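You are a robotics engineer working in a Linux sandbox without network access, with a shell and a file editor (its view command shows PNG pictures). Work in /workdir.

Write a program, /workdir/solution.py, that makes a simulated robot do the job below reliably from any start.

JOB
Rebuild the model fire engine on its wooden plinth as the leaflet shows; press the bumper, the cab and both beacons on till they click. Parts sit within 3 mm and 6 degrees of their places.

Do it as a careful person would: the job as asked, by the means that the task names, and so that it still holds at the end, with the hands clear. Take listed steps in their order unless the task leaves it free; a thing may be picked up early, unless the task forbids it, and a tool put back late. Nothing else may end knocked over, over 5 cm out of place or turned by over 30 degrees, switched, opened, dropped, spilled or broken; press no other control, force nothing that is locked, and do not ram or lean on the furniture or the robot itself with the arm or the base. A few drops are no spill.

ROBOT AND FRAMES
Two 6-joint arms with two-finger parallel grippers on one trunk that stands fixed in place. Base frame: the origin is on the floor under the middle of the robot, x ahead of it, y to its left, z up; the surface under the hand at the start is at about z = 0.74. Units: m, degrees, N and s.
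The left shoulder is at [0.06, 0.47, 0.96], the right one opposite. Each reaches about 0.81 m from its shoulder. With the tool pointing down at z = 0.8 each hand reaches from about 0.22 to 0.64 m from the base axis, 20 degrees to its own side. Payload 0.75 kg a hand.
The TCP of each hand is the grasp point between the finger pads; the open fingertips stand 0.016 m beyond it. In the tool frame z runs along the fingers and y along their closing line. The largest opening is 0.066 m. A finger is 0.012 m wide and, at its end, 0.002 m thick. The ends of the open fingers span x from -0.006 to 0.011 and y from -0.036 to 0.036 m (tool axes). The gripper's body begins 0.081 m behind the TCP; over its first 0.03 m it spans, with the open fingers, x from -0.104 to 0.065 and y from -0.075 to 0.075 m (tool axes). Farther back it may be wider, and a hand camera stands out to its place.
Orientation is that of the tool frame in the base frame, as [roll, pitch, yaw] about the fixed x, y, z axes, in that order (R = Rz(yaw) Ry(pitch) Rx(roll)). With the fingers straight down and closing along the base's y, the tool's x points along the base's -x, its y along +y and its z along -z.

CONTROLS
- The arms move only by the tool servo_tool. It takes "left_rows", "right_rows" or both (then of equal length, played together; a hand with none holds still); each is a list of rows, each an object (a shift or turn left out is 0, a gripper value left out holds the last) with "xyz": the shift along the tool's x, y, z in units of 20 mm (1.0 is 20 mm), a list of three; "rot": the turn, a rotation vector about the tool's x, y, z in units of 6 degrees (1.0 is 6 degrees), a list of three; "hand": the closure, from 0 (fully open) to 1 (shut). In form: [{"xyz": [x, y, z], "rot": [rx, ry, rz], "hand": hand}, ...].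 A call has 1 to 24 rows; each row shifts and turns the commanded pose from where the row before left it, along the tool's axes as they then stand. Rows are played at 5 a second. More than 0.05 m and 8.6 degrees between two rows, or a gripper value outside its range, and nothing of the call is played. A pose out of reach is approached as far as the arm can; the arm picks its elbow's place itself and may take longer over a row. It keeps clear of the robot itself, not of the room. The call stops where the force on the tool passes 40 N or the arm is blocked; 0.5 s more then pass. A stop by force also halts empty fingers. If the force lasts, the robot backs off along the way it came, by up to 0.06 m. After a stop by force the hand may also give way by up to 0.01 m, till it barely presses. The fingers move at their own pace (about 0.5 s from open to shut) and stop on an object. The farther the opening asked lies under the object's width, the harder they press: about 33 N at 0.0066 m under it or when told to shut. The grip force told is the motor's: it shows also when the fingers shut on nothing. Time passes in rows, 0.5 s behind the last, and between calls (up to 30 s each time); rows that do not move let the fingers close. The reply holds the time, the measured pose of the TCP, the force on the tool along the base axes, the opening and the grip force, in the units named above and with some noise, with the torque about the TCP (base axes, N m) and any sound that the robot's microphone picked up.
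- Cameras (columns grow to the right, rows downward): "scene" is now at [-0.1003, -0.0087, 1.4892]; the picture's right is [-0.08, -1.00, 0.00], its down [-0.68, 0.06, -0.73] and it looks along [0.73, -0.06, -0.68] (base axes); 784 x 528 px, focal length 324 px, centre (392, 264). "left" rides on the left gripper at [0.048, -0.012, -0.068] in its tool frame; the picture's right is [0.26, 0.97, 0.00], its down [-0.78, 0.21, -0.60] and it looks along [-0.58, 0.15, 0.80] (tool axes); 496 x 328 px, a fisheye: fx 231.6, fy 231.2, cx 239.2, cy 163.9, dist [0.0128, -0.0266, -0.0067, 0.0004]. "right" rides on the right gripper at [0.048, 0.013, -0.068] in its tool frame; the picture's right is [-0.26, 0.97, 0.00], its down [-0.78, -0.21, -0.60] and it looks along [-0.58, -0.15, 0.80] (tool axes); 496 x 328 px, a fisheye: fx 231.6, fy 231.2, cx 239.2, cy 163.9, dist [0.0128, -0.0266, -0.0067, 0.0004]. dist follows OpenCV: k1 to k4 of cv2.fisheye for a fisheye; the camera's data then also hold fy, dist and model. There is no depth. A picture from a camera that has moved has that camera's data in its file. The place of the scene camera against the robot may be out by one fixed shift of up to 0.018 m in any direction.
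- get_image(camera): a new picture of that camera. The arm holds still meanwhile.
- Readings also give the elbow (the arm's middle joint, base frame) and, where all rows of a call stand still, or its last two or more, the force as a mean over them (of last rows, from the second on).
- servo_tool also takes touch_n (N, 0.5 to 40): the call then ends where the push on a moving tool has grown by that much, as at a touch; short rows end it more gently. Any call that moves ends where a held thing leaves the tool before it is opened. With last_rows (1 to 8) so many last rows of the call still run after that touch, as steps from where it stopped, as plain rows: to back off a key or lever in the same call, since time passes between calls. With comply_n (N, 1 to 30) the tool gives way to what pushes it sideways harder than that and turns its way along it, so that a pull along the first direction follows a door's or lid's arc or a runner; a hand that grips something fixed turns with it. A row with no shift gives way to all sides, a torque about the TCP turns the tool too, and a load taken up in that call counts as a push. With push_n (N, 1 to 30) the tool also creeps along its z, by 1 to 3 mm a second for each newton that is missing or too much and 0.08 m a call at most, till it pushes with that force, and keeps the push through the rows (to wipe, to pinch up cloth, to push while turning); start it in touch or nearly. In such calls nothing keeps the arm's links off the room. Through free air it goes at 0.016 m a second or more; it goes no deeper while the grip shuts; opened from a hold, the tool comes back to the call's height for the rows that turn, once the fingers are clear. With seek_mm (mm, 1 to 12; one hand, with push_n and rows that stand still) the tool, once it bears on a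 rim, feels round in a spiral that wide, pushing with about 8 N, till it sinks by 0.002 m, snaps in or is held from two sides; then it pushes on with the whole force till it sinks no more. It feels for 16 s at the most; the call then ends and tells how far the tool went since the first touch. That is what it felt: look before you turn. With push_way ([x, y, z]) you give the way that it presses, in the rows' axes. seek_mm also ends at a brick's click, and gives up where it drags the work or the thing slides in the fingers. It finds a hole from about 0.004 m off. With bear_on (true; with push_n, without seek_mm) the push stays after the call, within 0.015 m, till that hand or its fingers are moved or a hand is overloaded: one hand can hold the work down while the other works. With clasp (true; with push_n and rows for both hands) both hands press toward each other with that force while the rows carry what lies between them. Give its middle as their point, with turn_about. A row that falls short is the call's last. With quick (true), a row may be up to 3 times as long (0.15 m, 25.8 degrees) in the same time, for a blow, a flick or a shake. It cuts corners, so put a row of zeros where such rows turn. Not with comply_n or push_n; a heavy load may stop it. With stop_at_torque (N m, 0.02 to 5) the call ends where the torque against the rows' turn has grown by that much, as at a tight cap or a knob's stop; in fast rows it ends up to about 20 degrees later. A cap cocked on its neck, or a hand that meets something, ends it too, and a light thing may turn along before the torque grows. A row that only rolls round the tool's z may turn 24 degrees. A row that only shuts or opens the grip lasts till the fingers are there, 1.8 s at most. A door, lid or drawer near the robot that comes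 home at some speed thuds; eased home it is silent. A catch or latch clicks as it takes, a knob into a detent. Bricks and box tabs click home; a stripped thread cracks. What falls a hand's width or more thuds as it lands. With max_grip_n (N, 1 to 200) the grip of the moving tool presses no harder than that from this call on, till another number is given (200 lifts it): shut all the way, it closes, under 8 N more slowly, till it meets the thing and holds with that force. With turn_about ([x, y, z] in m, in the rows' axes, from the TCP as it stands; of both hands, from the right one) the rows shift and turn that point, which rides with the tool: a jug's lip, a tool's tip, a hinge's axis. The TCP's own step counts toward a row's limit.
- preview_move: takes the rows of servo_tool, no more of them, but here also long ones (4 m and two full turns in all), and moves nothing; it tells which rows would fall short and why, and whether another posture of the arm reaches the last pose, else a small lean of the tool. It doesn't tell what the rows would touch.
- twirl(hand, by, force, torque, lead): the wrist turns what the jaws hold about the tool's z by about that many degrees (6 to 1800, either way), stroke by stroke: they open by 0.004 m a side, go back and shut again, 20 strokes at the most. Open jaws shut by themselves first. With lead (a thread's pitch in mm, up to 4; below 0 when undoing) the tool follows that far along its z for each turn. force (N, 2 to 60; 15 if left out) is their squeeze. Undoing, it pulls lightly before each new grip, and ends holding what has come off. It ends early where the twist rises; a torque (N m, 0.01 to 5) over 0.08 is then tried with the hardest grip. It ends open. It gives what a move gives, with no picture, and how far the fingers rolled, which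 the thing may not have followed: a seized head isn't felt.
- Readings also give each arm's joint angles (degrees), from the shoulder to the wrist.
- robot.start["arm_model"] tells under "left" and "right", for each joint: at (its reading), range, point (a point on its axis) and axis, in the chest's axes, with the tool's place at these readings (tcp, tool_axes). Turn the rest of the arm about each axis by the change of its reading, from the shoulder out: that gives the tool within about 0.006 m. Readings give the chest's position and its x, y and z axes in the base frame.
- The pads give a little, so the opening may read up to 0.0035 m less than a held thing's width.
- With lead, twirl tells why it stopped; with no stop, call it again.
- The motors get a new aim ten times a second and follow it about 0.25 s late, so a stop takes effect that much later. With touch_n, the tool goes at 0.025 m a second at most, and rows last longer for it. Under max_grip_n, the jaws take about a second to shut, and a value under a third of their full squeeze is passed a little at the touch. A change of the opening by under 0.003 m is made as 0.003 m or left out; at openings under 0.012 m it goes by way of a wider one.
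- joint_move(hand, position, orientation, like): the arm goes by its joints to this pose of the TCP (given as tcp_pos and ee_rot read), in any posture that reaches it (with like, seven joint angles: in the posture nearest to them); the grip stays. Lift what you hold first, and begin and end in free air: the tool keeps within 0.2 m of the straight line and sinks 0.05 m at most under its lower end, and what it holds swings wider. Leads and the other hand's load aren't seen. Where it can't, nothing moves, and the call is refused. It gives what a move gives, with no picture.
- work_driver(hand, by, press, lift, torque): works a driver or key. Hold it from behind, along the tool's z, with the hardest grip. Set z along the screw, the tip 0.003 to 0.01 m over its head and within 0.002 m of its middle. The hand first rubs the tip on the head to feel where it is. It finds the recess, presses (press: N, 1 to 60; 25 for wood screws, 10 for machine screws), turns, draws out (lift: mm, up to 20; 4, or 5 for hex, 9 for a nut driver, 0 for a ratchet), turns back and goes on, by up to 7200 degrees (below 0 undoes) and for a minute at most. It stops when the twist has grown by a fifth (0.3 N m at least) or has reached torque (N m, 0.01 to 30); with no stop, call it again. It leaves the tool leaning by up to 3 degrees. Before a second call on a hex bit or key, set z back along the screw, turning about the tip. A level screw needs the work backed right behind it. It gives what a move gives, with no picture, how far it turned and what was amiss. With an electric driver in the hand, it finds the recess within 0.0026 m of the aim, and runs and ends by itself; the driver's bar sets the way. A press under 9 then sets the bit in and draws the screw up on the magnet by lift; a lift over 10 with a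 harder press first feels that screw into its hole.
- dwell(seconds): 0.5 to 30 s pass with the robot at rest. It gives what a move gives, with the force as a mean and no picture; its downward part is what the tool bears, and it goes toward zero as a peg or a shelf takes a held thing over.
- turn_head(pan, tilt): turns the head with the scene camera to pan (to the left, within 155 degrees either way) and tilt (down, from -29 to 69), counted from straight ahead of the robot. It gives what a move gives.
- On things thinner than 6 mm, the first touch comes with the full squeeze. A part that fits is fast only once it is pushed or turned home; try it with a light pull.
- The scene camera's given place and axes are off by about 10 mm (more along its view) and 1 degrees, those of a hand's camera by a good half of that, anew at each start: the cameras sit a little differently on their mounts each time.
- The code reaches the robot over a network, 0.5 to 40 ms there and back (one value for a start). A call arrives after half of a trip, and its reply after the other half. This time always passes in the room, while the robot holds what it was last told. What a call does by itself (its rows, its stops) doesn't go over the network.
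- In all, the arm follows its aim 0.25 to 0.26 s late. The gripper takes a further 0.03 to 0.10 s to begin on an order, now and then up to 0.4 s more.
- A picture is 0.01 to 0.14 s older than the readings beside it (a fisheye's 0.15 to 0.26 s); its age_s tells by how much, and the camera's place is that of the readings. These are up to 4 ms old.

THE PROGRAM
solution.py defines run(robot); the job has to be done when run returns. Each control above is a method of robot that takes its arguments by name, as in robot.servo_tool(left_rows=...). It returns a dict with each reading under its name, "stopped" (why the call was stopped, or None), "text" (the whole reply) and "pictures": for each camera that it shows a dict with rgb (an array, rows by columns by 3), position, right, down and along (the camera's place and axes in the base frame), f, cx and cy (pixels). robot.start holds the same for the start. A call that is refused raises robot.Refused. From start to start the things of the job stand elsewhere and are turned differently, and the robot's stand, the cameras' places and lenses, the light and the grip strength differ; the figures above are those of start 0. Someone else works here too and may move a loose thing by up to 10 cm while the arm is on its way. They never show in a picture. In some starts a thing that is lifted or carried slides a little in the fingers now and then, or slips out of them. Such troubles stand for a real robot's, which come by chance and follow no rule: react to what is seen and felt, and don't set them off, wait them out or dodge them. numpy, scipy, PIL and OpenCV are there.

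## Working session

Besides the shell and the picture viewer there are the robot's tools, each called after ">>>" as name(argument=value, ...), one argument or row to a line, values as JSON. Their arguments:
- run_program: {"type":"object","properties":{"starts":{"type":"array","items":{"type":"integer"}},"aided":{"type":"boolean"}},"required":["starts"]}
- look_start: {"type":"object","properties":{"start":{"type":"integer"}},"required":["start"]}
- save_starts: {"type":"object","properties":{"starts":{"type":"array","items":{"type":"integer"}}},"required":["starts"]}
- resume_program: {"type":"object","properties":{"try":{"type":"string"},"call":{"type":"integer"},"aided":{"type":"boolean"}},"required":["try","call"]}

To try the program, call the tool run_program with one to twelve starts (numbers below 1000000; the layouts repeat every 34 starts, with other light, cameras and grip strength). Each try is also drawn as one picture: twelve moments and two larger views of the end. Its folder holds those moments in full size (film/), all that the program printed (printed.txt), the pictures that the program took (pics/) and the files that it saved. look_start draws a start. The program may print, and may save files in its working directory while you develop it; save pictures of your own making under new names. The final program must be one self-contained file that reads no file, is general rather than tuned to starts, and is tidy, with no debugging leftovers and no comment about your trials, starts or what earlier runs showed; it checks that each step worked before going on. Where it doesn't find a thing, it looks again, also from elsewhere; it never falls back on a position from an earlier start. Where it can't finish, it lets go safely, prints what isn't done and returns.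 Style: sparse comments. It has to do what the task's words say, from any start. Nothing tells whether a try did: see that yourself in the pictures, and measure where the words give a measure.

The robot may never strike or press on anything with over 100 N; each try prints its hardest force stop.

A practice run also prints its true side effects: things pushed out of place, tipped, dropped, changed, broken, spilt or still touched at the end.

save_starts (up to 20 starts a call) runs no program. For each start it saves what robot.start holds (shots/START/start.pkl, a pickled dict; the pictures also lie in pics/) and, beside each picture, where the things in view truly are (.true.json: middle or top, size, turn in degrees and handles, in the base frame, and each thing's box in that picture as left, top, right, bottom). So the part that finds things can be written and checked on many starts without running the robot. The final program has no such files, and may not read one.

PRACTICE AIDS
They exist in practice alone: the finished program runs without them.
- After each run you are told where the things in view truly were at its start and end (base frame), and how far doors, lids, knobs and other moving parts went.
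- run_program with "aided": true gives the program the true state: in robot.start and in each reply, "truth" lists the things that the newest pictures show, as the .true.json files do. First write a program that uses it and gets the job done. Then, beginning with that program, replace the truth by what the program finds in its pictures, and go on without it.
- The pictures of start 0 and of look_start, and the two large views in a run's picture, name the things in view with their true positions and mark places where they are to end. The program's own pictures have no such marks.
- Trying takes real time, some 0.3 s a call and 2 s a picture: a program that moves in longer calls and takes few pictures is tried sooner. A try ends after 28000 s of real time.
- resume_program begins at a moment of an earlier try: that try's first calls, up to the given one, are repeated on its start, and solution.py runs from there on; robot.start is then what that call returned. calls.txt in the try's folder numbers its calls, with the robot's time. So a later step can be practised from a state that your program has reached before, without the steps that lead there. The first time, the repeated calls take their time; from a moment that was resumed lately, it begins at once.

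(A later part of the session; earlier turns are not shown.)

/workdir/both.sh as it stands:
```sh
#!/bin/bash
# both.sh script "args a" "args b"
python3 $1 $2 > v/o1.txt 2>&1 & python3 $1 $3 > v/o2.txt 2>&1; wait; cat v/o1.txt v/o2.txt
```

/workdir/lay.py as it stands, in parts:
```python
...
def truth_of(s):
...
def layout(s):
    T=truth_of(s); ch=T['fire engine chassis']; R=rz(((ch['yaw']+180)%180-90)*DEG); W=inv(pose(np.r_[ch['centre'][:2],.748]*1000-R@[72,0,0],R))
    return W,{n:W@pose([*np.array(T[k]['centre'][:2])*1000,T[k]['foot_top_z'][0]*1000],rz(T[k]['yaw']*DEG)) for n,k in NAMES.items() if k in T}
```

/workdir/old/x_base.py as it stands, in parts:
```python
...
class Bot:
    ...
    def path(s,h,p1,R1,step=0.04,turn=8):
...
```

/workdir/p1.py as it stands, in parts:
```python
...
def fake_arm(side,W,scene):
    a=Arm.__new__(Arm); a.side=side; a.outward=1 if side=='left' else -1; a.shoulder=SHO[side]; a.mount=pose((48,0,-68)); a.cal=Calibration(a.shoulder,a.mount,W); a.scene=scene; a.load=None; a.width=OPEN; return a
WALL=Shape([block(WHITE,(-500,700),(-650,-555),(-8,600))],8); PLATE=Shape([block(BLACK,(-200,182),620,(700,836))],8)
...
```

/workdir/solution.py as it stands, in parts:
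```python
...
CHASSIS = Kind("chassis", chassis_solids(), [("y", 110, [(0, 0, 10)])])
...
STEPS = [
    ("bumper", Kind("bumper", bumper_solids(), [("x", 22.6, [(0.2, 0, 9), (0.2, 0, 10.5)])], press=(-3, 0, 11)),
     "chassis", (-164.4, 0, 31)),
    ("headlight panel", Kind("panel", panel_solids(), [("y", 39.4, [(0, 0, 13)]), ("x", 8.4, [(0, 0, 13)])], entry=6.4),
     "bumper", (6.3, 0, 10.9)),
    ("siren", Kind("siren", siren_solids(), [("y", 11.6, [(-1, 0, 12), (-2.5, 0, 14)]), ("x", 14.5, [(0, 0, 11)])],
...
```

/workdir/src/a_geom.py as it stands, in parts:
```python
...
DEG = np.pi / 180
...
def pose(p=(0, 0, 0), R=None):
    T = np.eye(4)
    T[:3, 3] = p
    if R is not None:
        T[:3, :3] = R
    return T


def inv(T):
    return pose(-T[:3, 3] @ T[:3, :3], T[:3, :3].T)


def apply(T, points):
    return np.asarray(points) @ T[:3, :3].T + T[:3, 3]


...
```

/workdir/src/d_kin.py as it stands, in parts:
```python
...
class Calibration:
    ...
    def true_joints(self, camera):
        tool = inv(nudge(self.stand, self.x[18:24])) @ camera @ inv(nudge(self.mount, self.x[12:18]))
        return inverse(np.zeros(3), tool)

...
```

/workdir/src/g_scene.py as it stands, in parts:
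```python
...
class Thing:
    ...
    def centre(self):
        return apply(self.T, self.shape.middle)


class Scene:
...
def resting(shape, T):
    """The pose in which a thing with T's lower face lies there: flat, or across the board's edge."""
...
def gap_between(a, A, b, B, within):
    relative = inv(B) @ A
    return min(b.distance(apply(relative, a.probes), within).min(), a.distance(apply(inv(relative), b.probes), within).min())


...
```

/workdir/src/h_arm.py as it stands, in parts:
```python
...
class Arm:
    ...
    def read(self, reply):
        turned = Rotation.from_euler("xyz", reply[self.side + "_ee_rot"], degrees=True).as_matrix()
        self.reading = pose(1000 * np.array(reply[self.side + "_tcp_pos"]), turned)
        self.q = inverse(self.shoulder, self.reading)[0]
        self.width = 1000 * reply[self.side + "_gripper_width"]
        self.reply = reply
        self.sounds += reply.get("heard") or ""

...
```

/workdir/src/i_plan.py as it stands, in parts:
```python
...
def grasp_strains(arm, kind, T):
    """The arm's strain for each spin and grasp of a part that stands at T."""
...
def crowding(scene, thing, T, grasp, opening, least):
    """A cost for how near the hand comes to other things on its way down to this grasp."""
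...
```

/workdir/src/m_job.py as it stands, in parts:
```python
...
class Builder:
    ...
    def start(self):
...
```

```bash
cd /workdir && cat src/c_pic.py src/d_kin.py src/e_fit.py src/f_find.py
```

```text
# Pictures

BOARD = np.array([170.0, 440.0])
TABLE = -8.0
PITCH = 20.0


def sample(image, uv):
    """The image's values at these pixels, interpolated."""
    flat = uv.reshape(-1, 2).astype(np.float32)
    n = len(flat)
    padded = np.zeros((n // 1000 + 1, 1000, 2), np.float32)
    padded.reshape(-1, 2)[:n] = flat
    values = cv2.remap(image, padded, None, cv2.INTER_LINEAR, borderMode=cv2.BORDER_REPLICATE)
    return values.reshape(-1, *image.shape[2:])[:n].reshape(uv.shape[:-1] + image.shape[2:])


def blur(image, sigma):
    return cv2.GaussianBlur(image, (0, 0), sigma)


def grown(mask, by):
    kernel = cv2.getStructuringElement(cv2.MORPH_ELLIPSE, (2 * abs(by) + 1,) * 2)
    return (cv2.dilate if by > 0 else cv2.erode)(mask.astype(np.uint8), kernel) > 0


class Picture:
    def __init__(self, data):
        self.rgb = np.asarray(data["rgb"], np.float32)
        self.f = np.array([data["f"], data.get("fy", data["f"])])
        self.centre = np.array([data["cx"], data["cy"]])
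        self.dist = data["dist"] if data.get("model") == "fisheye" else None
        u, _, v = np.linalg.svd(np.stack([data["right"], data["down"], data["along"]], 1))
        self.told = pose(1000 * np.array(data["position"]), u @ v)
        self.T = self.told
        self.smooth = blur(self.rgb, 0.7)
        h, w = self.rgb.shape[:2]
        self.pixels = np.stack(np.meshgrid(np.arange(w), np.arange(h)), 2).astype(np.float32)
        self.free = np.zeros((h, w), bool)
        self.free[3:-3, 3:-3] = True
        if self.dist is not None:
            self.free &= np.linalg.norm(self.pixels - [w / 2, h / 2], axis=2) < 0.475 * w
        self.frame, self.whole = self.free, self
        soft = blur(self.rgb, 1.5)
        self.green = (soft[..., 1] > 1.12 * soft[..., 0]) & (soft[..., 1] > np.maximum(soft[..., 2], 20))

    def seen_from(self, T, free=None):
        other = copy.copy(self)
        other.T, other.free = T, self.free if free is None else free
        return other

    def bend(self, t):
        k, s = self.dist, t * t
        return 1 + s * (k[0] + s * (k[1] + s * (k[2] + s * k[3])))

    def pixel(self, local):
        if self.dist is None:
            scale = 1 / np.maximum(local[..., 2], 1e-3)
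        else:
            r = np.maximum(np.hypot(local[..., 0], local[..., 1]), 1e-9)
            t = np.minimum(np.arctan2(r, local[..., 2]), 1.3)
            scale = t * self.bend(t) / r
        return local[..., :2] * scale[..., None] * self.f + self.centre

    def ray(self, uv):
        xy = (uv - self.centre) / self.f
        if self.dist is None:
            return unit(np.concatenate([xy, np.ones_like(xy[..., :1])], -1))
        t = r = np.clip(np.linalg.norm(xy, axis=-1, keepdims=True), 1e-9, 1.15)
        for _ in range(6):
            t = r / self.bend(t)
        return np.concatenate([unit(xy) * np.sin(t), np.cos(t)], -1)

    def project(self, points):
        return self.pixel(apply(inv(self.T), points))

    def on_level(self, uv, z=0.0, at=None):
        T = self.T if at is None else at
        d = self.ray(uv) @ T[:3, :3].T
        return T[:3, 3] + d * ((z - T[2, 3]) / np.minimum(d[..., 2:], -1e-3))

    def shows(self, uv):
        h, w = self.free.shape
        return self.free[np.clip(np.rint(uv[..., 1]).astype(int), 0, h - 1),
                         np.clip(np.rint(uv[..., 0]).astype(int), 0, w - 1)]

    def covered(self, solids, T):
        """The pixels that these solids cover when they stand at T."""
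        mask = np.zeros(self.free.shape, np.uint8)
        for _, points, *_ in solids:
            local = apply(inv(self.T) @ T, points)
            if len(local) <= 16:
                t = np.linspace(0, 1, 12)[:, None, None, None]
                local = (local[:, None] * t + local[None] * (1 - t)).reshape(-1, 3)
            local = local[local[:, 2] > 0.2 * np.linalg.norm(local, axis=1)]
            if len(local) >= 3:
                cv2.fillConvexPoly(mask, cv2.convexHull(np.rint(self.pixel(local) * 8).astype(np.int32)), 1, shift=3)
        return mask > 0


def grid_marks(pic):
    """Points on the board's printed lines: their rays, the normals of their planes of sight, weights."""
    region = grown(grown(pic.green, 1), -4) & pic.free
    if region.sum() < 1500:
        return None
    g = blur(np.log(pic.rgb.sum(2) + 10), 1.25)
    gx, gy, xx, xy, yy = (cv2.Sobel(g, cv2.CV_32F, i, j) / (8 if i + j == 1 else 4)
                          for i, j in ((1, 0), (0, 1), (2, 0), (1, 1), (0, 2)))
    ridge = np.maximum(np.hypot((xx - yy) / 2, xy) - (xx + yy) / 2, 0)
    angle = 0.5 * np.arctan2(blur(-2 * xy * ridge, 2.5), blur((yy - xx) * ridge, 2.5))
    nx, ny = np.cos(angle), np.sin(angle)
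    curve = -(xx * nx * nx + 2 * xy * nx * ny + yy * ny * ny)
    along = xx * ny * ny - 2 * xy * nx * ny + yy * nx * nx
    floor = max(0.003, 4.5 * np.median(np.abs(along[region])))
    shift = (gx * nx + gy * ny) / np.maximum(curve, 1e-6)
    m = region & (np.abs(shift) < 0.55) & (curve > floor)
    if m.sum() < 150:
        return None
    uv = pic.pixels[m] + shift[m, None] * np.c_[nx[m], ny[m]]
    rays = pic.ray(uv)
    return rays, unit(np.cross(rays, pic.ray(uv + np.c_[-ny[m], nx[m]]))), np.minimum(curve[m] / floor - 0.7, 4.0)


def grid_axes(normals, R):
    lean = np.abs(normals @ R.T)[:, :2]
    return 1 - lean.argmin(1), lean.min(1)


def fit_grid(pic, marks, T, prior, scales=(4, 3, 2, 1.5, 1, 0.7, 0.5, 0.5)):
    """The camera pose near T that lays the marks on the grid, its information, and the share that fits."""
    rays, normals, weight = marks
    axis, lean = grid_axes(normals, T[:3, :3])
    use = (lean < 0.15) & (rays @ T[2, :3] < -0.3)
    rays, axis, weight = rays[use], axis[use], weight[use]
    if len(rays) < 120:
        return T, np.zeros((6, 6)), 0.0
    i, start = np.arange(len(rays)), T
    for scale in scales:
        d = rays @ T[:3, :3].T
        t = -T[2, 3] / np.minimum(d[:, 2], -0.05)
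        x = (T[:3, 3] + d * t[:, None])[i, axis]
        across = np.zeros_like(d)
        across[i, axis], across[:, 2] = 1, d[i, axis] * t / T[2, 3]
        zoom = pic.f[0] / (t * np.linalg.norm(across, axis=1))
        J = np.c_[across, np.cross(d * t[:, None], across)] * zoom[:, None]
        r = (x - np.round(x / PITCH) * PITCH) * zoom
        w = 0.1 * weight / (1 + (r / scale) ** 2) ** 2
        info = J.T @ (J * w[:, None])
        T = nudge(T, -np.linalg.solve(info + prior, J.T @ (w * r) + prior @ offset(T, start)))
    return T, info, float(weight[np.abs(r) < 0.8].sum() / weight.sum())


def find_grid(pic, marks, T):
    """As fit_grid, for a pose that may be several degrees and some grid cells out."""
    use = np.flatnonzero(marks[0] @ T[2, :3] < -0.6)
    if len(use) < 120:
        return T, np.zeros((6, 6)), 0.0
    rays, normals, weight = (m[use[thinned(len(use), 600)]] for m in marks)
    heights = np.maximum(T[2, 3] + np.arange(-40, 40, 1.0), 30)
    tries = []
    for tip in itertools.product(np.arange(-8, 9) * 0.017, repeat=2):
        R = turn([*tip, 0]) @ T[:3, :3]
        R = rz(-np.angle(weight @ np.exp(4j * np.arctan2(normals @ R[1], normals @ R[0]))) / 4) @ R
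        axis, d = grid_axes(normals, R)[0], rays @ R.T
        waves = np.array([np.exp(2j * np.pi / PITCH * np.outer(heights, d[m, j] / -d[m, 2])) @ weight[m]
                          for j, m in ((0, axis == 0), (1, axis == 1))])
        k = np.abs(waves).sum(0).argmax()
        phase = -np.angle(waves[:, k]) * PITCH / (2 * np.pi)
        xy = phase + np.round((T[:2, 3] - phase) / PITCH) * PITCH
        tries.append((np.abs(waves[:, k]).sum(), pose([*xy, heights[k]], R)))
    tries.sort(key=lambda tried: -tried[0])
    return max((fit_grid(pic, marks, tried, spread(10, 3)) for _, tried in tries[:3]), key=lambda fit: fit[2])


def grid_cells(pic, marks, T):
    """Shifts of T by whole cells, each with how well it suits the board's outline and heavy lines."""
    rays, normals, weight = marks
    green = grown(grown(pic.green, 2), -2)
    steep = pic.free & (pic.ray(pic.pixels) @ T[2, :3] < -0.45)
    inner = pic.on_level(pic.pixels[steep & grown(green, -3)][::10], at=T)[:, :2]
    rim = pic.on_level(pic.pixels[steep & green & ~grown(green, -1) & grown(pic.free, -2)], at=T)[:, :2]
    axis, d = grid_axes(normals, T[:3, :3])[0], rays @ T[:3, :3].T
    lines = np.rint((T[:2, 3] + d[:, :2] * (-T[2, 3] / np.minimum(d[:, 2:], -0.05))) / PITCH).astype(int)
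    heavy = [np.bincount(lines[axis == j, j] % 5, weight[axis == j] ** 2, 5) + 1 for j in (0, 1)]
    for cell in itertools.product(range(-4, 5), repeat=2):
        shift = PITCH * np.array(cell)
        on_rim = (np.abs((np.abs(rim + shift) - BOARD).max(1) - 2) < 6).sum()
        beyond = (np.abs(inner + shift) > BOARD + 8).any(1).sum()
        lined = sum(heavy[j][-cell[j] % 5] / heavy[j].sum() for j in (0, 1))
        yield pose(T[:3, 3] + [*shift, 0], T[:3, :3]), on_rim / 10 - beyond / 5 + 10 * lined


def sight_grid(pic, guess, doubt):
    """The camera's pose by the grid and its information, or None where the grid doesn't settle it."""
    marks = grid_marks(pic)
    if marks is None:
        return None
    wide = np.diag(doubt)[:3].max() > 2.5 ** 2
    T, info, share = find_grid(pic, marks, guess) if wide else fit_grid(pic, marks, guess, np.linalg.inv(doubt) / 4)
    weight = np.linalg.inv(doubt + np.linalg.inv(info + spread(1e3, 1e3)))

    def surprise(tried):
        return offset(tried, guess) @ weight @ offset(tried, guess)

    if wide:
        (first, T), (second, _) = sorted(((surprise(c) / 2 - merit, c) for c, merit in grid_cells(pic, marks, T)),
                                         key=lambda pair: pair[0])[:2]
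        if second - first < 4 or share < 0.86 or surprise(T) > 35:
            return None
    return (T, info) if share > 0.7 and surprise(T) < 70 else None


# Arm kinematics, and how far the readings are from the truth

UPPER_ARM, FOREARM, HAND, CRANK = 305.94, 300.0, 199.7, 11.31 * DEG


def forward(shoulder, q):
    base = rz(q[0])
    fore = base @ ry(q[1] + q[2])
    R = fore @ rz(q[3]) @ ry(q[4]) @ rz(q[5])
    return pose(shoulder + base @ ry(q[1] + CRANK)[:, 2] * UPPER_ARM + fore[:, 2] * FOREARM + R[:, 2] * HAND, R)


def inverse(shoulder, T):
    """The joint angles for one or more tool poses, and the span from shoulder to wrist that they ask for."""
    d = T[..., :3, 3] - T[..., :3, 2] * HAND - shoulder
    span = np.linalg.norm(d, axis=-1)
    s = np.clip(span, 50, UPPER_ARM + FOREARM - 1e-3)
    swing = np.arctan2(d[..., 1], d[..., 0])
    lift = (np.arctan2(np.hypot(d[..., 0], d[..., 1]), d[..., 2]) - CRANK
            - np.arccos((UPPER_ARM ** 2 + s * s - FOREARM ** 2) / (2 * UPPER_ARM * s)))
    elbow = np.pi + CRANK - np.arccos((UPPER_ARM ** 2 + FOREARM ** 2 - s * s) / (2 * UPPER_ARM * FOREARM))
    fore = Rotation.from_euler("ZY", np.stack([swing, lift + elbow], -1)).as_matrix()
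    M = np.swapaxes(fore, -1, -2) @ T[..., :3, :3]
    wrist = (np.arctan2(M[..., 1, 2], M[..., 0, 2]), np.arccos(np.clip(M[..., 2, 2], -1, 1)),
             np.arctan2(M[..., 2, 1], -M[..., 2, 0]))
    return np.stack([swing, lift, elbow, *wrist], -1), span


def gravity_load(q):
    """Gravity's torque on each joint, as a share of the shoulder's at full stretch."""
    fore = ry(q[1] + q[2])
    hand = fore @ rz(q[3]) @ ry(q[4])
    twist = 0.09 * np.cross(UP, hand[:, 2])
    elbow = 0.45 * fore[0, 2] + twist[1]
    return np.array([0, 0.61 * np.sin(q[1] + CRANK) + elbow, elbow, twist @ fore[:, 2], twist @ hand[:, 1], 0])


class Calibration:
    """A Kalman filter from joint readings to the hand camera's true pose.

    State: joint offsets, flex under gravity, the camera's mount, the arm's stand, and
    joint errors that hold only near the last posture seen.
    """
    SIGMA = np.r_[np.array([1, 1, 1, 2.5, 2.5, 2, 0, 0.7, 1.5, 1.5, 1.5, 0]) * DEG, 8, 6, 9, np.full(3, 1.2 * DEG),
                  25, 25, 6, np.array([0.3, 0.3, 1.5, 0.05, 0.08, 0.1, 0.15, 0.15, 0.1]) * DEG]
    LOCAL = slice(24, 30)

    def __init__(self, shoulder, mount, world_from_base):
        self.shoulder, self.mount = shoulder, mount
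        self.stand = world_from_base @ pose(shoulder)
        self.x, self.P = np.zeros(30), np.diag(self.SIGMA ** 2 + 1e-14)
        self.last, self.sightings = np.zeros(6), 0

    def nearness(self, q):
        return np.exp(-np.linalg.norm((q - self.last) / [0.5, 0.5, 0.5, 0.8, 0.8, 1.5]))

    def errors(self, q, x):
        return x[:6] + x[6:12] * gravity_load(q) + x[self.LOCAL]

    def model(self, q, x):
        tool = nudge(self.stand, x[18:24]) @ forward(np.zeros(3), q + self.errors(q, x))
        return tool @ nudge(self.mount, x[12:18])

    def state_at(self, q):
        fade = np.ones(30)
        fade[self.LOCAL] = self.nearness(q)
        P = self.P * np.outer(fade, fade) + np.diag((1 - fade ** 2) * self.SIGMA ** 2)
        return self.x * fade, P

    def camera(self, q):
        return self.model(q, np.r_[self.x[:24], self.x[self.LOCAL] * self.nearness(q)])

    def jacobian(self, q, x):
        T = self.model(q, x)
        return T, np.array([offset(self.model(q, x + d), T) for d in np.eye(30) * 1e-5]).T * 1e5

    def doubt(self, q):
        x, P = self.state_at(q)
        H = self.jacobian(q, x)[1]
        return H @ P @ H.T + np.linalg.inv(spread(0.1, 0.03))

    def learn(self, q, T, info):
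        start, P = self.state_at(q)
        noise = np.linalg.inv(info + spread(1e3, 1e3)) + np.linalg.inv(spread(0.1, 0.04))
        x = start
        for _ in range(3 if self.sightings < 6 else 1):
            guess, H = self.jacobian(q, x)
            gain = P @ H.T @ np.linalg.inv(H @ P @ H.T + noise)
            x = start + gain @ (offset(T, guess) + H @ (x - start))
        P = P - gain @ H @ P
        self.x, self.P, self.last = x, (P + P.T) / 2, q
        self.sightings += 1

    def true_joints(self, camera):
        tool = inv(nudge(self.stand, self.x[18:24])) @ camera @ inv(nudge(self.mount, self.x[12:18]))
        return inverse(np.zeros(3), tool)

    def joints(self, camera):
        """The readings at which the camera truly has this pose."""
        q = true = self.true_joints(camera)[0]
        for _ in range(2):
            q = true - self.errors(q, np.r_[self.x[:24], self.x[self.LOCAL] * self.nearness(q)])
        return q


# Fitting shapes to pictures

ALIKE = 10.0  # so many neighbouring edge points err together


def edge_hits(pic, points, tangents, reach):
    """The picture's edges across these outline points.

    Gives which points show, how a point's motion moves it across its edge (px per mm),
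    and the offsets and strengths of the three best edges near each.
    """
    moved = pic.project(points[:, None] + np.concatenate([np.zeros((len(points), 1, 3)), 0.01 * tangents[:, None],
                                                          np.tile(0.01 * np.eye(3), (len(points), 1, 1))], 1))
    uv, along = moved[:, 0], unit(moved[:, 1] - moved[:, 0])
    across = along[:, ::-1] * [1, -1]
    slope = ((moved[:, 2:] - uv[:, None]) * across[:, None]).sum(2) * 100
    steps = np.arange(-reach - 1, reach + 1.1, 0.5)
    line = uv[:, None] + steps[:, None] * across[:, None]
    profile = sum(sample(pic.smooth, line + k * along[:, None]) for k in (-1.2, 0, 1.2)) / 3
    rise = np.linalg.norm(profile[:, 2:] - profile[:, :-2], axis=2)
    a, b, c = rise[:, :-2], rise[:, 1:-1], rise[:, 2:]
    peak = (b > a) & (b >= c) & pic.shows(line[:, 2:-2])
    strength = peak * np.clip((b - 1.5) / (12 + 0.08 * profile[:, 2:-2].mean(2)), 0, 1) ** 0.7
    place = steps[2:-2] + 0.25 * (a - c) / np.minimum(a - 2 * b + c, -1e-6) * peak
    best = np.argsort(-strength / (1 + (place / reach) ** 2), axis=1)[:, :3]
    return pic.shows(uv), slope, np.take_along_axis(place, best, 1), np.take_along_axis(strength, best, 1)


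def solve_edges(J, places, strengths, prior, pull, scales):
    """The step that lays outline points on edges, its information, and each point's support."""
    x, i = np.zeros(J.shape[1]), np.arange(len(J))
    for scale in scales:
        r = places - (J @ x)[:, None]
        w = strengths / (1 + (r / scale) ** 2) ** 2
        k = w.argmax(1)
        info = J.T @ (J * w[i, k, None])
        x = np.linalg.solve(info + prior, J.T @ (w[i, k] * places[i, k]) + prior @ pull)
    return x, info, (np.minimum(2 * strengths, 1) * np.exp(-(places - (J @ x)[:, None]) ** 2)).max(1)


def fit_shape(shape, T, views, prior, reaches=(4, 3, 2), anchor=None, most=260):
    """The pose near T at which the shape's outline lies on the pictures' edges.

    Each view is (picture, the shape's place on the thing that is fitted, what may hide it). The prior
    holds the pose to the anchor. Gives the pose, its information and the share of the outline that is met.
    """
    anchor = T if anchor is None else anchor
    info, share = np.zeros((6, 6)), 0.0
    for reach in reaches:
        rows = []
        for pic, place, screens in views:
            at, eye = T @ place, pic.T[:3, 3]
            edges = shape.outline(apply(np.linalg.inv(at), eye), most)[0]
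            edges = edges[pic.shows(pic.project(apply(at, edges[:, :3])))]
            for screen, S in screens:
                edges = edges[~screen.hides(apply(inv(S), eye), apply(inv(S) @ at, edges[:, :3]))]
            if len(edges) >= 4:
                points = apply(at, edges[:, :3])
                _, slope, places, strengths = edge_hits(pic, points, edges[:, 3:6] @ at[:3, :3].T, reach)
                rows.append((np.c_[slope, np.cross(points - T[:3, 3], slope)], places, strengths))
        if not rows:
            break
        J, places, strengths = (np.vstack(column) for column in zip(*rows))
        step, info, support = solve_edges(J, places, strengths, ALIKE * prior, offset(anchor, T),
                                          np.geomspace(0.6 * reach, max(0.6, 0.25 * reach), 5))
        T, share = nudge(T, step), float(support.mean())
    return T, info / ALIKE, share


# Telling the parts from the table

# How each paint looks beside the mat, in shade and in light: log red / green, log blue / green, log brightness.
LOOKS = {
    RED: [(1.3, 0.0, -0.75, 0.5, 0.1, 0.35), (2.0, 0.08, -0.45, 0.45, 0.1, 0.3)],
    AMBER: [(0.95, -1.0, -0.2, 0.3, 0.45, 0.25), (0.82, -0.7, 0.3, 0.2, 0.3, 0.25)],
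    YELLOW: [(0.55, -0.9, -0.3, 0.2, 0.35, 0.3), (0.52, -0.55, 0.35, 0.15, 0.25, 0.3)],
    BRASS: [(0.1, -0.7, -0.65, 0.18, 0.35, 0.35), (0.47, -0.5, 0.05, 0.12, 0.3, 0.35)],
    CHROME: [(0.1, 0.02, -0.3, 0.15, 0.04, 0.3), (0.34, 0.09, 0.45, 0.04, 0.035, 0.35)],
    GREY: [(0.3, 0.06, -0.05, 0.07, 0.03, 0.3), (0.35, 0.1, 0.75, 0.025, 0.02, 0.2)],
    WHITE: [(0.28, 0.03, 0.05, 0.08, 0.03, 0.3), (0.37, 0.08, 0.92, 0.025, 0.02, 0.12)],
    CREAM: [(0.39, 0.0, 0.35, 0.07, 0.05, 0.3), (0.42, -0.05, 0.82, 0.03, 0.035, 0.15)],
    BLACK: [(0.35, 0.07, -0.8, 0.15, 0.06, 0.35), (0.37, 0.12, -0.35, 0.04, 0.04, 0.2)],
    SEAT: [(0.62, -0.18, -0.35, 0.12, 0.08, 0.3), (0.61, -0.14, 0.09, 0.05, 0.05, 0.2)],
    WOOD: [(0.45, -0.1, -0.8, 0.15, 0.12, 0.3), (0.58, 0.0, -0.2, 0.07, 0.04, 0.25)],
    GLASS: [(0.5, 0.0, -0.8, 0.4, 0.15, 0.4), (1.1, 0.0, -0.7, 0.5, 0.15, 0.4)],
    MAT: [(0.0, 0.0, -0.25, 0.035, 0.025, 0.2), (0.01, 0.0, 0.03, 0.04, 0.02, 0.12)],
    TOP: [(0.395, 0.015, 0.55, 0.022, 0.018, 0.2), (0.39, 0.03, 0.8, 0.018, 0.013, 0.1)],
}
FIELD = np.array([[-184.0, -530], [400, 530]])
ANY, CELL = MAT, 2.0


def ground(xy):
    return np.where((np.abs(xy[..., :2]) < BOARD).all(-1), 0.0, TABLE)


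def tints(pic):
    log = np.log(blur(pic.rgb, 0.8) + 10)
    return np.stack([log[..., 0] - log[..., 1], log[..., 2] - log[..., 1], log.mean(2)], 2)


def paint_evidence(pic, mat):
    """For each pixel, from -1 to 1, how much more it looks like each paint (last: any) than like the bare table."""
    colour = (tints(pic) - mat).astype(np.float32)
    on_board, on_table = pic.on_level(pic.pixels), pic.on_level(pic.pixels, TABLE)
    board = (np.abs(on_board[..., :2]) < BOARD).all(2)
    table = ~board & (np.abs(on_table[..., :2]) > BOARD).any(2) & ((on_table[..., :2] > FIELD[0]) & (on_table[..., :2] < FIELD[1])).all(2)
    board, table = grown(board, -2) & pic.free, grown(table, -2) & pic.free

    def likelihood(paint, colour):
        looks = np.array(LOOKS[paint], np.float32)
        return sum((1 + (((colour - m[:3]) / m[3:]) ** 2).sum(-1) / 6) ** -4.5 / m[3:].prod() for m in looks)

    inner = grown(table, -2).astype(np.float32)

    def smoothed(image, sigma):
        return blur(image * inner[..., None], sigma) / (blur(inner, sigma)[..., None] + 1e-6)

    evidence = np.zeros((*board.shape, ANY + 1), np.float16)
    for region, paint in ((board, MAT), (table, TOP)):
        c, detail = colour[region], 0.0
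        if paint == TOP and len(c) > 2000:
            c = c - np.clip(np.median(c, 0) - LOOKS[TOP][1][:3], -0.04, 0.04)
            detail = smoothed(np.abs(smoothed(colour, 0.6) - smoothed(colour, 3)), 1.2)[region]
            detail = np.linalg.norm(detail / (np.median(detail, 0) + [0.001, 0.001, 0.004]), axis=1, keepdims=True)
            detail = np.clip(3 * (detail - 2.5), 0, 8) * inner[region, None]
        likely = np.stack([likelihood(p, c) for p in range(ANY)], 1)
        best = likely.max(1, keepdims=True)
        thing = np.tanh((np.log((0.3 * best + 0.3) / likelihood(paint, c)[:, None]) + detail) / 4)
        match = np.c_[np.sqrt(likely / best), np.ones(len(c))]
        evidence[region] = np.where(thing > 0, thing * (0.15 + 0.85 * match), thing)
    return evidence


def evidence_at(pic, points, paints):
    uv = np.rint(pic.project(points)).astype(int)
    u, v = np.clip(uv[..., 0], 0, pic.free.shape[1] - 1), np.clip(uv[..., 1], 0, pic.free.shape[0] - 1)
    return pic.evidence[v, u, paints].astype(np.float32) * pic.free[v, u]


def sharpness(pic, points):
    """How much a picture counts at these points: more the nearer and the steeper."""
    sight = pic.T[:3, 3] - points
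    distance = np.linalg.norm(sight, axis=-1)
    return np.minimum(200 / distance, 1.5) ** 2 * np.clip(sight[..., 2] / distance, 0, 1)


def plan_view(pictures):
    """A map of the table: its cells, the evidence of a thing on each, and how well each was seen."""
    xy = np.stack(np.meshgrid(*(np.arange(*FIELD[:, j], CELL) for j in (0, 1)), indexing="ij"), 2)
    cells = np.dstack([xy, ground(xy) + 5])
    total, seen = np.zeros((2, *xy.shape[:2]))
    for pic in pictures:
        evidence = evidence_at(pic, cells, ANY)
        weight = sharpness(pic, cells) * (evidence != 0)
        total, seen = total + weight * evidence, seen + weight
    return cells, total / (seen + 0.1), seen


def blobs(pictures):
    """The cells of each patch of the table on which something lies."""
    cells, evidence, _ = plan_view(pictures)
    count, labels = cv2.connectedComponents(grown(blur(evidence, 0.7) > 0.2, 1).astype(np.uint8))
    return [cells[labels == k] for k in range(1, count) if np.maximum(evidence[labels == k], 0).sum() * CELL ** 2 > 25]


def best_views(pictures, points, most=4):
    worth = [(sharpness(pic, points) * pic.shows(pic.project(points))).mean() for pic in pictures]
    return [pictures[i] for i in np.argsort(worth)[::-1][:most] if worth[i] > 0.15 * max(worth)]


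def search(kind, pictures, centre, reach):
    """Tries every rest, turn and shift of a part near the centre. Gives the peaks, best first, as (score, pose)."""
    shape, level = kind.shape, float(ground(centre))
    cell = CELL if shape.radius < 25 else 2 * CELL
    n = int(reach / cell)
    side = n + int((2 * shape.radius + 10) / cell)
    steps = np.arange(-side, side + 1) * cell
    flat = np.stack(np.meshgrid(centre[0] + steps, centre[1] + steps, level + 8, indexing="ij"), 3)[:, :, 0]
    paints, views = kind.paints, []
    for pic in pictures:
        maps = np.zeros((ANY, len(steps), len(steps)), np.float32)
        maps[paints] = evidence_at(pic, flat[None], paints[:, None, None]) * sharpness(pic, np.r_[centre, level])
        views.append((pic.T[:3, 3], np.lib.stride_tricks.sliding_window_view(maps, (2 * n + 1,) * 2, (1, 2))))
    peaks = []
    for R in kind.rests:
        fold = len(kind.spins) if abs(R[2, 2]) > 0.9 else 1
        count = int(np.ceil(max(0.7 * shape.radius, 16) / fold))
        tries = []
        for yaw in np.arange(count) * 2 * np.pi / fold / count:
            T = pose([*centre, level + np.abs(R[2]) @ shape.size / 2], rz(yaw) @ R) @ pose(-shape.middle)
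            scores = 0
            for eye, windows in views:
                points, paint, area = shape.aspect((eye - T[:3, 3]) @ T[:3, :3], 80)
                d = apply(T, points) - eye
                xy = eye[:2] - centre + d[:, :2] * ((level + 8 - eye[2]) / np.minimum(d[:, 2:], -1))
                i, j = np.rint(xy / cell + side - n).astype(int).clip(0, 2 * (side - n)).T
                scores = scores + area * windows[paint, i, j].sum(0)
            shift = (np.array(divmod(scores.argmax(), 2 * n + 1)) - n) * cell
            tries.append((scores.max(), pose([*shift, 0]) @ T))
        near = range(-max(count * fold // 12, 1), max(count * fold // 12, 1) + 1)
        peaks += [t for k, t in enumerate(tries) if t[0] >= max(tries[(k + d) % count][0] for d in near)]
    return sorted(peaks, key=lambda peak: -peak[0])


def colour_score(shape, poses, pictures):
    """For poses that lie close together: the area that looks like the shape, less what doesn't, and the area in sight."""
    score = area = np.zeros(len(poses))
    for pic in pictures:
        points, paints, each = shape.aspect(apply(inv(poses[0]), pic.T[:3, 3]), 400)
        evidence = evidence_at(pic, np.array([apply(T, points) for T in poses]), paints)
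        weight = each * sharpness(pic, apply(poses[0], shape.middle))
        score, area = score + weight * evidence.sum(1), area + weight * (evidence != 0).sum(1)
    return score, area


def red_match(shape, T, pictures):
    """How well the shape's red falls where the pictures are red."""
    rows = []
    for pic in pictures:
        points, paints, _ = shape.aspect(apply(inv(T), pic.T[:3, 3]), 400)
        uv = pic.project(apply(T, points))
        r, g, _ = sample(pic.smooth, uv).T
        weight = pic.shows(uv) * sharpness(pic, apply(T, shape.middle))
        rows.append(np.c_[paints == RED, np.maximum(r - 1.2 * g, 0) / (r + g + 20), weight + 1e-9])
    rows = np.vstack(rows)
    cov = np.cov(rows[:, :2].T, aweights=rows[:, 2]) + np.diag([0.005, 0.0003])
    return cov[0, 1] / np.sqrt(cov[0, 0] * cov[1, 1])


def climb(shape, T, pictures):
    """Shifts and turns a lying shape to where its colours suit best."""
    for step in (4, 2, 1) if shape.radius > 25 else (1,):
        moves = step * np.vstack([np.zeros(6), *(s * np.diag([1, 1, 0, 0, 0, 1 / shape.radius])[[0, 1, 5]] for s in (1, -1))])
        for _ in range(6):
            tries = [nudge(T @ pose(shape.middle), move) @ pose(-shape.middle) for move in moves]
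            best = colour_score(shape, tries, pictures)[0].argmax()
            T = tries[best]
            if best == 0:
                break
    return T
```

```bash
cd /workdir && cat > p2.py <<'EOF'
from lay import *
exec(open('p1.py').read().split('for s in map')[0].split('import pickle')[1])
def setup(s):
    W,P=layout(s); sc=Scene()
    tr=truth_of(s)
    ex,ey={1:(243,25),3:(232,90),4:(236,35),5:(210,-10),9:(236,54)}.get(s,(235,25))
    sc.things+=[Thing(EASEL,pose((ex,ey,-8))),Thing(WALL,pose()),Thing(PLATE,W)]
    arms=[fake_arm(h,W,sc) for h in ('left','right')]
    parts={'chassis':Thing(CHASSIS.shape,P['chassis'],CHASSIS)}
    for n,k,*_ in STEPS:
        if n in P: parts[n]=Thing(k.shape,resting(k.shape,P[n]),k)
    sc.things+=list(parts.values())
    return W,P,sc,arms,parts
if __name__=='__main__':
  for a in sys.argv[1:]:
    s,name=a.split(':'); s=int(s); W,P,sc,arms,parts=setup(s); seats={'chassis':P['chassis']}
    for n,k,c,at in STEPS:
        seats[n]=seats[c]@pose(at)
        if name in n: break
        if n in parts: parts[n].T=seats[n]
    t=parts[n]; print(a,t.centre.round(),'base',apply(inv(W),t.centre).round(),'yaw',np.arctan2(t.T[1,0],t.T[0,0])/DEG//1,'near',[(o.kind.name if o.kind else 'fix',round(gap_between(t.shape,t.T,o.shape,o.T,30))) for o in sc.things[1:] if o is not t and gap_between(t.shape,t.T,o.shape,o.T,30)<30])
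    for nm,T in (('pick',t.T),('seat',seats[n])):
        for arm in arms:
            c=grasp_strains(arm,k,T); idx=np.argwhere(c<np.inf); ok=[]
            for sp,g in idx:
                if crowding(sc,t,T@k.spins[sp],k.grasps[g],min(k.widths[g]+5,66),0.2)<np.inf: ok.append((round(c[sp,g],1),round(np.arccos(-(T@k.grasps[g])[2,2])/DEG)))
            print('  ',nm,arm.side,len(idx),len(ok),sorted((float(a),b) for a,b in ok)[:4],'best unchecked %.1f'%c.min())
EOF
./both.sh p2.py "0:locker 1:cover 1:ladder 2:panel 4:bumper 4:locker" "5:bumper 5:interior 5:cab 5:cover 6:panel 9:cover 9:ladder"
```

```text
0:locker [ 249. -267.   -1.] base [ 675. -335.  747.] yaw 95.0 near []
   pick left 0 0 [] best unchecked inf
   pick right 0 0 [] best unchecked inf
   seat left 34 0 [] best unchecked 4.2
   seat right 140 106 [(0.1, 0), (0.1, 0), (0.1, 7), (0.1, 7)] best unchecked 0.1
1:cover [-16. 308.  13.] base [502. 246. 761.] yaw 149.0 near []
   pick left 100 84 [(0.0, 0), (0.0, 0), (0.0, 0), (0.0, 0)] best unchecked 0.0
   pick right 0 0 [] best unchecked inf
   seat left 0 0 [] best unchecked inf
   seat right 0 0 [] best unchecked inf
1:ladder [  68. -359.    7.] base [ 586. -421.  755.] yaw 71.0 near [('locker', 19)]
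   pick left 0 0 [] best unchecked inf
   pick right 164 108 [(0.0, 0), (0.0, 0), (0.0, 0), (0.0, 0)] best unchecked 0.0
   seat left 0 0 [] best unchecked inf
   seat right 0 0 [] best unchecked inf
2:panel [272. 223.   2.] base [711. 176. 750.] yaw 1.0 near [('fix', -20)]
   pick left 0 0 [] best unchecked inf
   pick right 0 0 [] best unchecked inf
   seat left 40 37 [(0.3, 15), (0.4, 15), (0.4, 15), (0.4, 15)] best unchecked 0.3
   seat right 0 0 [] best unchecked inf
4:bumper [154.  -9.   9.] base [ 591. -110.  757.] yaw 178.0 near [('chassis', 15)]
   pick left 0 0 [] best unchecked inf
   pick right 12 0 [] best unchecked 3.2
   seat left 36 14 [(0.7, 23), (0.8, 23), (1.0, 15), (1.0, 15)] best unchecked 0.7
   seat right 0 0 [] best unchecked inf
4:locker [ 296. -263.   -1.] base [ 728. -367.  747.] yaw -85.0 near []
   pick left 0 0 [] best unchecked inf
   pick right 0 0 [] best unchecked inf
   seat left 0 0 [] best unchecked inf
   seat right 150 116 [(0.0, 0), (0.0, 0), (0.1, 0), (0.1, 0)] best unchecked 0.0
5:bumper [276. 268.   1.] base [715. 232. 749.] yaw 159.0 near [('fix', 28)]
   pick left 0 0 [] best unchecked inf
   pick right 0 0 [] best unchecked inf
   seat left 0 0 [] best unchecked inf
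   seat right 48 26 [(0.0, 0), (0.0, 0), (0.1, 8), (0.1, 8)] best unchecked 0.0
5:interior [  2. 251.  17.] base [441. 206. 765.] yaw 109.0 near [('cab', 26)]
   pick left 62 43 [(0.0, 0), (0.0, 0), (0.1, 0), (0.1, 7)] best unchecked 0.0
   pick right 0 0 [] best unchecked inf
   seat left 0 0 [] best unchecked inf
   seat right 44 30 [(0.1, 8), (0.3, 8), (0.3, 15), (0.3, 15)] best unchecked 0.1
5:cab [-24. 341.  30.] base [412. 294. 778.] yaw -99.0 near []
   pick left 76 69 [(0.0, 0), (0.0, 0), (0.1, 0), (0.1, 0)] best unchecked 0.0
   pick right 0 0 [] best unchecked inf
   seat left 0 0 [] best unchecked inf
   seat right 44 43 [(0.3, 15), (0.3, 15), (0.4, 8), (0.4, 8)] best unchecked 0.3
5:cover [-114.  270.   13.] base [325. 220. 761.] yaw -57.0 near []
   pick left 142 90 [(0.0, 0), (0.0, 0), (0.0, 0), (0.0, 0)] best unchecked 0.0
   pick right 0 0 [] best unchecked inf
   seat left 0 0 [] best unchecked inf
   seat right 108 12 [(1.0, 15), (1.0, 15), (1.0, 15), (1.0, 15)] best unchecked 0.5
6:panel [272. 336.   2.] base [711. 289. 750.] yaw -64.0 near []
   pick left 0 0 [] best unchecked inf
   pick right 0 0 [] best unchecked inf
   seat left 40 38 [(0.3, 15), (0.4, 15), (0.4, 15), (0.4, 15)] best unchecked 0.3
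   seat right 0 0 [] best unchecked inf
9:cover [-139.  227.   13.] base [350. 180. 761.] yaw 40.0 near []
   pick left 170 128 [(0.0, 0), (0.0, 0), (0.1, 0), (0.1, 0)] best unchecked 0.0
   pick right 8 2 [(4.5, 52), (4.5, 52)] best unchecked 4.4
   seat left 44 0 [] best unchecked 3.9
   seat right 6 0 [] best unchecked 5.4
9:ladder [ 182. -271.    4.] base [ 671. -318.  752.] yaw -43.0 near []
   pick left 0 0 [] best unchecked inf
   pick right 0 0 [] best unchecked inf
   seat left 0 0 [] best unchecked inf
   seat right 60 26 [(3.3, 38), (3.3, 38), (3.4, 45), (3.4, 45)] best unchecked 3.3
```

```bash
cd /workdir && cat > p3.py <<'EOF'
from p2 import *
def best(arms,sc,t,T):
    k=t.kind; c=np.array([grasp_strains(a,k,T) for a in arms])
    for f in np.argsort(c,axis=None):
        a,sp,g=np.unravel_index(f,c.shape)
        if c[a,sp,g]==np.inf: return None
        if crowding(sc,t,T@k.spins[sp],k.grasps[g],min(k.widths[g]+5,66),0.2)<np.inf:
            tool=T@k.spins[sp]@k.grasps[g]
            return c[a,sp,g],arms[a].side[0],np.arccos(-tool[2,2])/DEG,arms[a].cal.true_joints(tool@arms[a].mount)[1]
for s in map(int,sys.argv[1:]):
    W,P,sc,arms,parts=setup(s); seats={'chassis':P['chassis']}; out=[]
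    sc.things=[sc.board,parts['chassis']]
    for n,k,c,at in STEPS:
        seats[n]=seats[c]@pose(at); t=Thing(k.shape,seats[n],k); sc.things.append(t)
        b=best(arms,sc,t,seats[n])
        if b is None: out.append(n+':NONE')
        elif b[0]>2.5: out.append('%s:%.1f%s(%.0f,%.0f)'%(n,*b))
    C=inv(W)@P['chassis']; print(s,C[:2,3].round(),round(np.arctan2(C[1,0],C[0,0])/DEG),'; '.join(out),flush=True)
EOF
./both.sh p3.py "$(seq 0 16)" "$(seq 17 33)"; python3 - <<'EOF'
import pickle
d=pickle.load(open('/workdir/shots/0/start.pkl','rb'))
for j in d['arm_model']['left']['joints'] if 'joints' in d['arm_model']['left'] else d['arm_model']['left'].items(): print(j)
EOF
```

```text
0 [498. -68.] -90 
1 [590. -62.] -90 bell:4.3l(45,580); interior:4.8l(30,593); cab:6.0l(52,587); engine cover:NONE; cradle:3.7r(45,575); ladder:NONE; main boom:2.7r(38,572); basket boom:2.9r(38,575)
2 [511. -47.] -90 engine cover:2.6r(38,570)
3 [454. -76.] -92 
4 [ 509. -100.] -91 
5 [520. -43.] 92 locker:3.4l(45,570)
6 [511. -47.] -90 engine cover:2.6r(38,570)
7 [494. -66.] -89 
8 [505. -54.] -91 
9 [561. -47.] -90 cab:2.8l(38,573); engine cover:NONE; cradle:3.2r(45,568); ladder:3.3r(38,580)
10 [461. -97.] -90 
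11 [507. -70.] -91 
12 [498. -38.] -90 
13 [512. -39.] -91 engine cover:2.9r(38,574)
14 [507. -36.] -91 engine cover:2.8r(38,572)
15 [498. -39.] -89 
16 [501. -61.] -91 
17 [496. -51.] -91 
18 [490. -66.] -89 
19 [461. -81.] -90 
20 [507. -35.] -91 engine cover:2.8r(38,573)
21 [461. -97.] -90 
22 [495. -54.] -89 
23 [501. -94.] -91 
24 [511. -47.] -90 engine cover:2.6r(38,570)
25 [ 504. -144.] -91 bell:2.8r(45,559)
26 [493. -48.] -89 
27 [511. -47.] -90 engine cover:2.6r(38,570)
28 [ 550. -140.] -91 bumper:2.8l(38,571); headlight panel:3.0l(45,563); bell:4.9r(52,576); interior:3.0r(38,575); cab:3.1r(45,566)
29 [511. -47.] -90 engine cover:2.6r(38,570)
30 [511. -47.] -90 engine cover:2.6r(38,570)
31 [511. -47.] -90 engine cover:2.6r(38,570)
32 [520. -41.] -89 engine cover:3.4r(45,572)
33 [511. -47.] -90 engine cover:2.6r(38,570)
('at', [53.47, 23.95, 0.01, 72.11, -0.01, 85.0, 53.18])
('range', [[-175.0, 175.0], [-104.0, 70.0], [0.0, 0.0], [2.0, 178.0], [-175.0, 175.0], [-105.0, 126.0], [-175.0, 175.0]])
('point', [[0.06, 0.47, -0.048], [0.06, 0.47, 0.0], [0.06, 0.47, 0.0], [0.1649, 0.3284, 0.25], [0.2833, 0.1686, 0.2289], [0.3425, 0.0887, 0.2183], [0.3413, 0.0902, 0.1136]])
('axis', [[0.0, 0.0, -1.0], [0.8035, 0.5952, 0.0], [0.0, 0.0, 0.0], [0.8035, 0.5952, 0.0], [-0.5919, 0.7991, 0.1056], [0.8035, 0.5952, 0.0001], [0.0109, -0.0149, 0.9998]])
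('slides', [False, False, False, False, False, False, False])
('tcp', [0.3404, 0.0917, 0.0186])
('tool_axes', [[-0.9999, 0.0043, 0.0102], [0.0044, 0.9999, 0.0149], [-0.0101, 0.0149, -0.9998]])
```

```bash
cd /workdir && cat > p4.py <<'EOF'
from p2 import *
for s in map(int,sys.argv[1:]):
    W,P,sc,arms,parts=setup(s); out=[]; del sc.things[1]
    for n,k,c,at in STEPS:
        if n not in parts: out.append(n+'?'); continue
        t=parts[n]; c=np.array([grasp_strains(a,k,t.T) for a in arms]); b=None
        for f in np.argsort(c,axis=None):
            a,sp,g=np.unravel_index(f,c.shape)
            if c[a,sp,g]==np.inf: break
            if crowding(sc,t,t.T@k.spins[sp],k.grasps[g],min(k.widths[g]+5,66),0.4)<np.inf:
                tool=t.T@k.spins[sp]@k.grasps[g]; b=(c[a,sp,g],np.arccos(-tool[2,2])/DEG); break
        if b is None or b[0]>3.5:
            B=inv(W)@t.T; d=min((B[:2,3]-SHO[h][:2] for h in SHO),key=np.linalg.norm)
            out.append('%s %s %s r=%.0f rel=%.0f tilt=%.0f %s'%(n,t.centre[:2].round(),'NONE(%d)'%(c<np.inf).sum() if b is None else '%.1f/%.0f'%b,np.linalg.norm(d),(np.arctan2(B[1,0],B[0,0])-np.arctan2(d[1],d[0]))/DEG%180,np.arccos(t.T[2,2])/DEG,[(o.kind.name[:7] if o.kind else 'fix',round(gap_between(t.shape,t.T,o.shape,o.T,30))) for o in sc.things[1:] if o is not t and gap_between(t.shape,t.T,o.shape,o.T,30)<22]))
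        sc.things.remove(t)
    if out: print(s,'; '.join(out),flush=True)
EOF
./both.sh p4.py "$(seq 0 16)" "$(seq 17 33)"; python3 - <<'EOF'
import os; os.chdir('/workdir')
import sys; sys.path.insert(0,'.'); sys.argv=['x']
from p2 import *
W,P,sc,arms,parts=setup(2); t=parts['headlight panel']; k=t.kind; a=arms[0]
tools=t.T@k.grasps; q,span=a.cal.true_joints(tools@a.mount)
for i in np.argsort(span):
    if tools[i,2,2]<-.35 and span[i]<620: print(k.widths[i],np.arccos(-tools[i,2,2])/DEG//1,span[i]//1,q[i]/DEG//1)
EOF
```

```text
0 right beacon?; locker [ 249. -267.] NONE(0) r=630 rel=83 tilt=0 []
1 headlight panel [219. 311.] 4.0/45 r=712 rel=99 tilt=0 []; siren?
2 headlight panel [272. 223.] NONE(0) r=714 rel=25 tilt=0 []; right beacon?
3 siren?
4 bumper [154.  -9.] NONE(12) r=642 rel=144 tilt=0 [('chassis', 15)]; right beacon?; locker [ 296. -263.] NONE(0) r=676 rel=85 tilt=0 []
5 bumper [276. 268.] NONE(0) r=697 rel=1 tilt=0 []; bell?
6 headlight panel [272. 336.] NONE(0) r=676 rel=132 tilt=0 []; right beacon?
7 siren [325. 363.] NONE(0) r=702 rel=55 tilt=0 []; right beacon?
8 right beacon?
9 left beacon?; right beacon?; ladder [ 182. -271.] NONE(0) r=628 rel=124 tilt=10 []
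10 right beacon?
11 headlight panel [163. 105.] NONE(0) r=695 rel=40 tilt=0 []; right beacon?
12 right beacon?
13 bumper [156. -37.] NONE(0) r=665 rel=138 tilt=0 [('chassis', 15)]; bell?
14 right beacon?
15 right beacon?
16 siren?
17 headlight panel [157. 122.] NONE(13) r=658 rel=31 tilt=0 []; right beacon?
18 right beacon?
19 siren [279. 220.] 3.7/45 r=692 rel=31 tilt=0 []; right beacon?
20 bell?
21 right beacon?
22 right beacon?
23 bumper [257. 300.] NONE(0) r=685 rel=50 tilt=0 []; right beacon?
24 right beacon?
25 right beacon?
26 bell?
27 bell?; interior [-51. 449.] NONE(69) r=336 rel=67 tilt=14 []
28 bell?
29 siren?; bell?
30 headlight panel [167. 142.] NONE(7) r=662 rel=8 tilt=0 []; right beacon?
31 bell?; right beacon?
32 right beacon?
33 right beacon?
39.4 67.0 556.0 [-34.  69.  57. 106.  32.  56.]
39.4 67.0 557.0 [ -34.   68.   57.  104.   32. -123.]
39.4 60.0 561.0 [-33.  67.  55.  86.  28.  75.]
39.4 60.0 563.0 [ -33.   67.   54.   84.   28. -103.]
39.4 52.0 569.0 [-32.  67.  51.  62.  28.  99.]
39.4 52.0 572.0 [-32.  67.  49.  60.  29. -78.]
39.4 45.0 582.0 [-31.  68.  43.  40.  34. 120.]
39.4 45.0 586.0 [-31.  69.  40.  38.  36. -57.]
39.4 37.0 598.0 [-30.  73.  29.  25.  46. 136.]
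39.4 37.0 603.0 [-30.  76.  22.  23.  50. -41.]
39.4 29.0 617.0 [-29.  80.  11.  16.  61. 145.]
```

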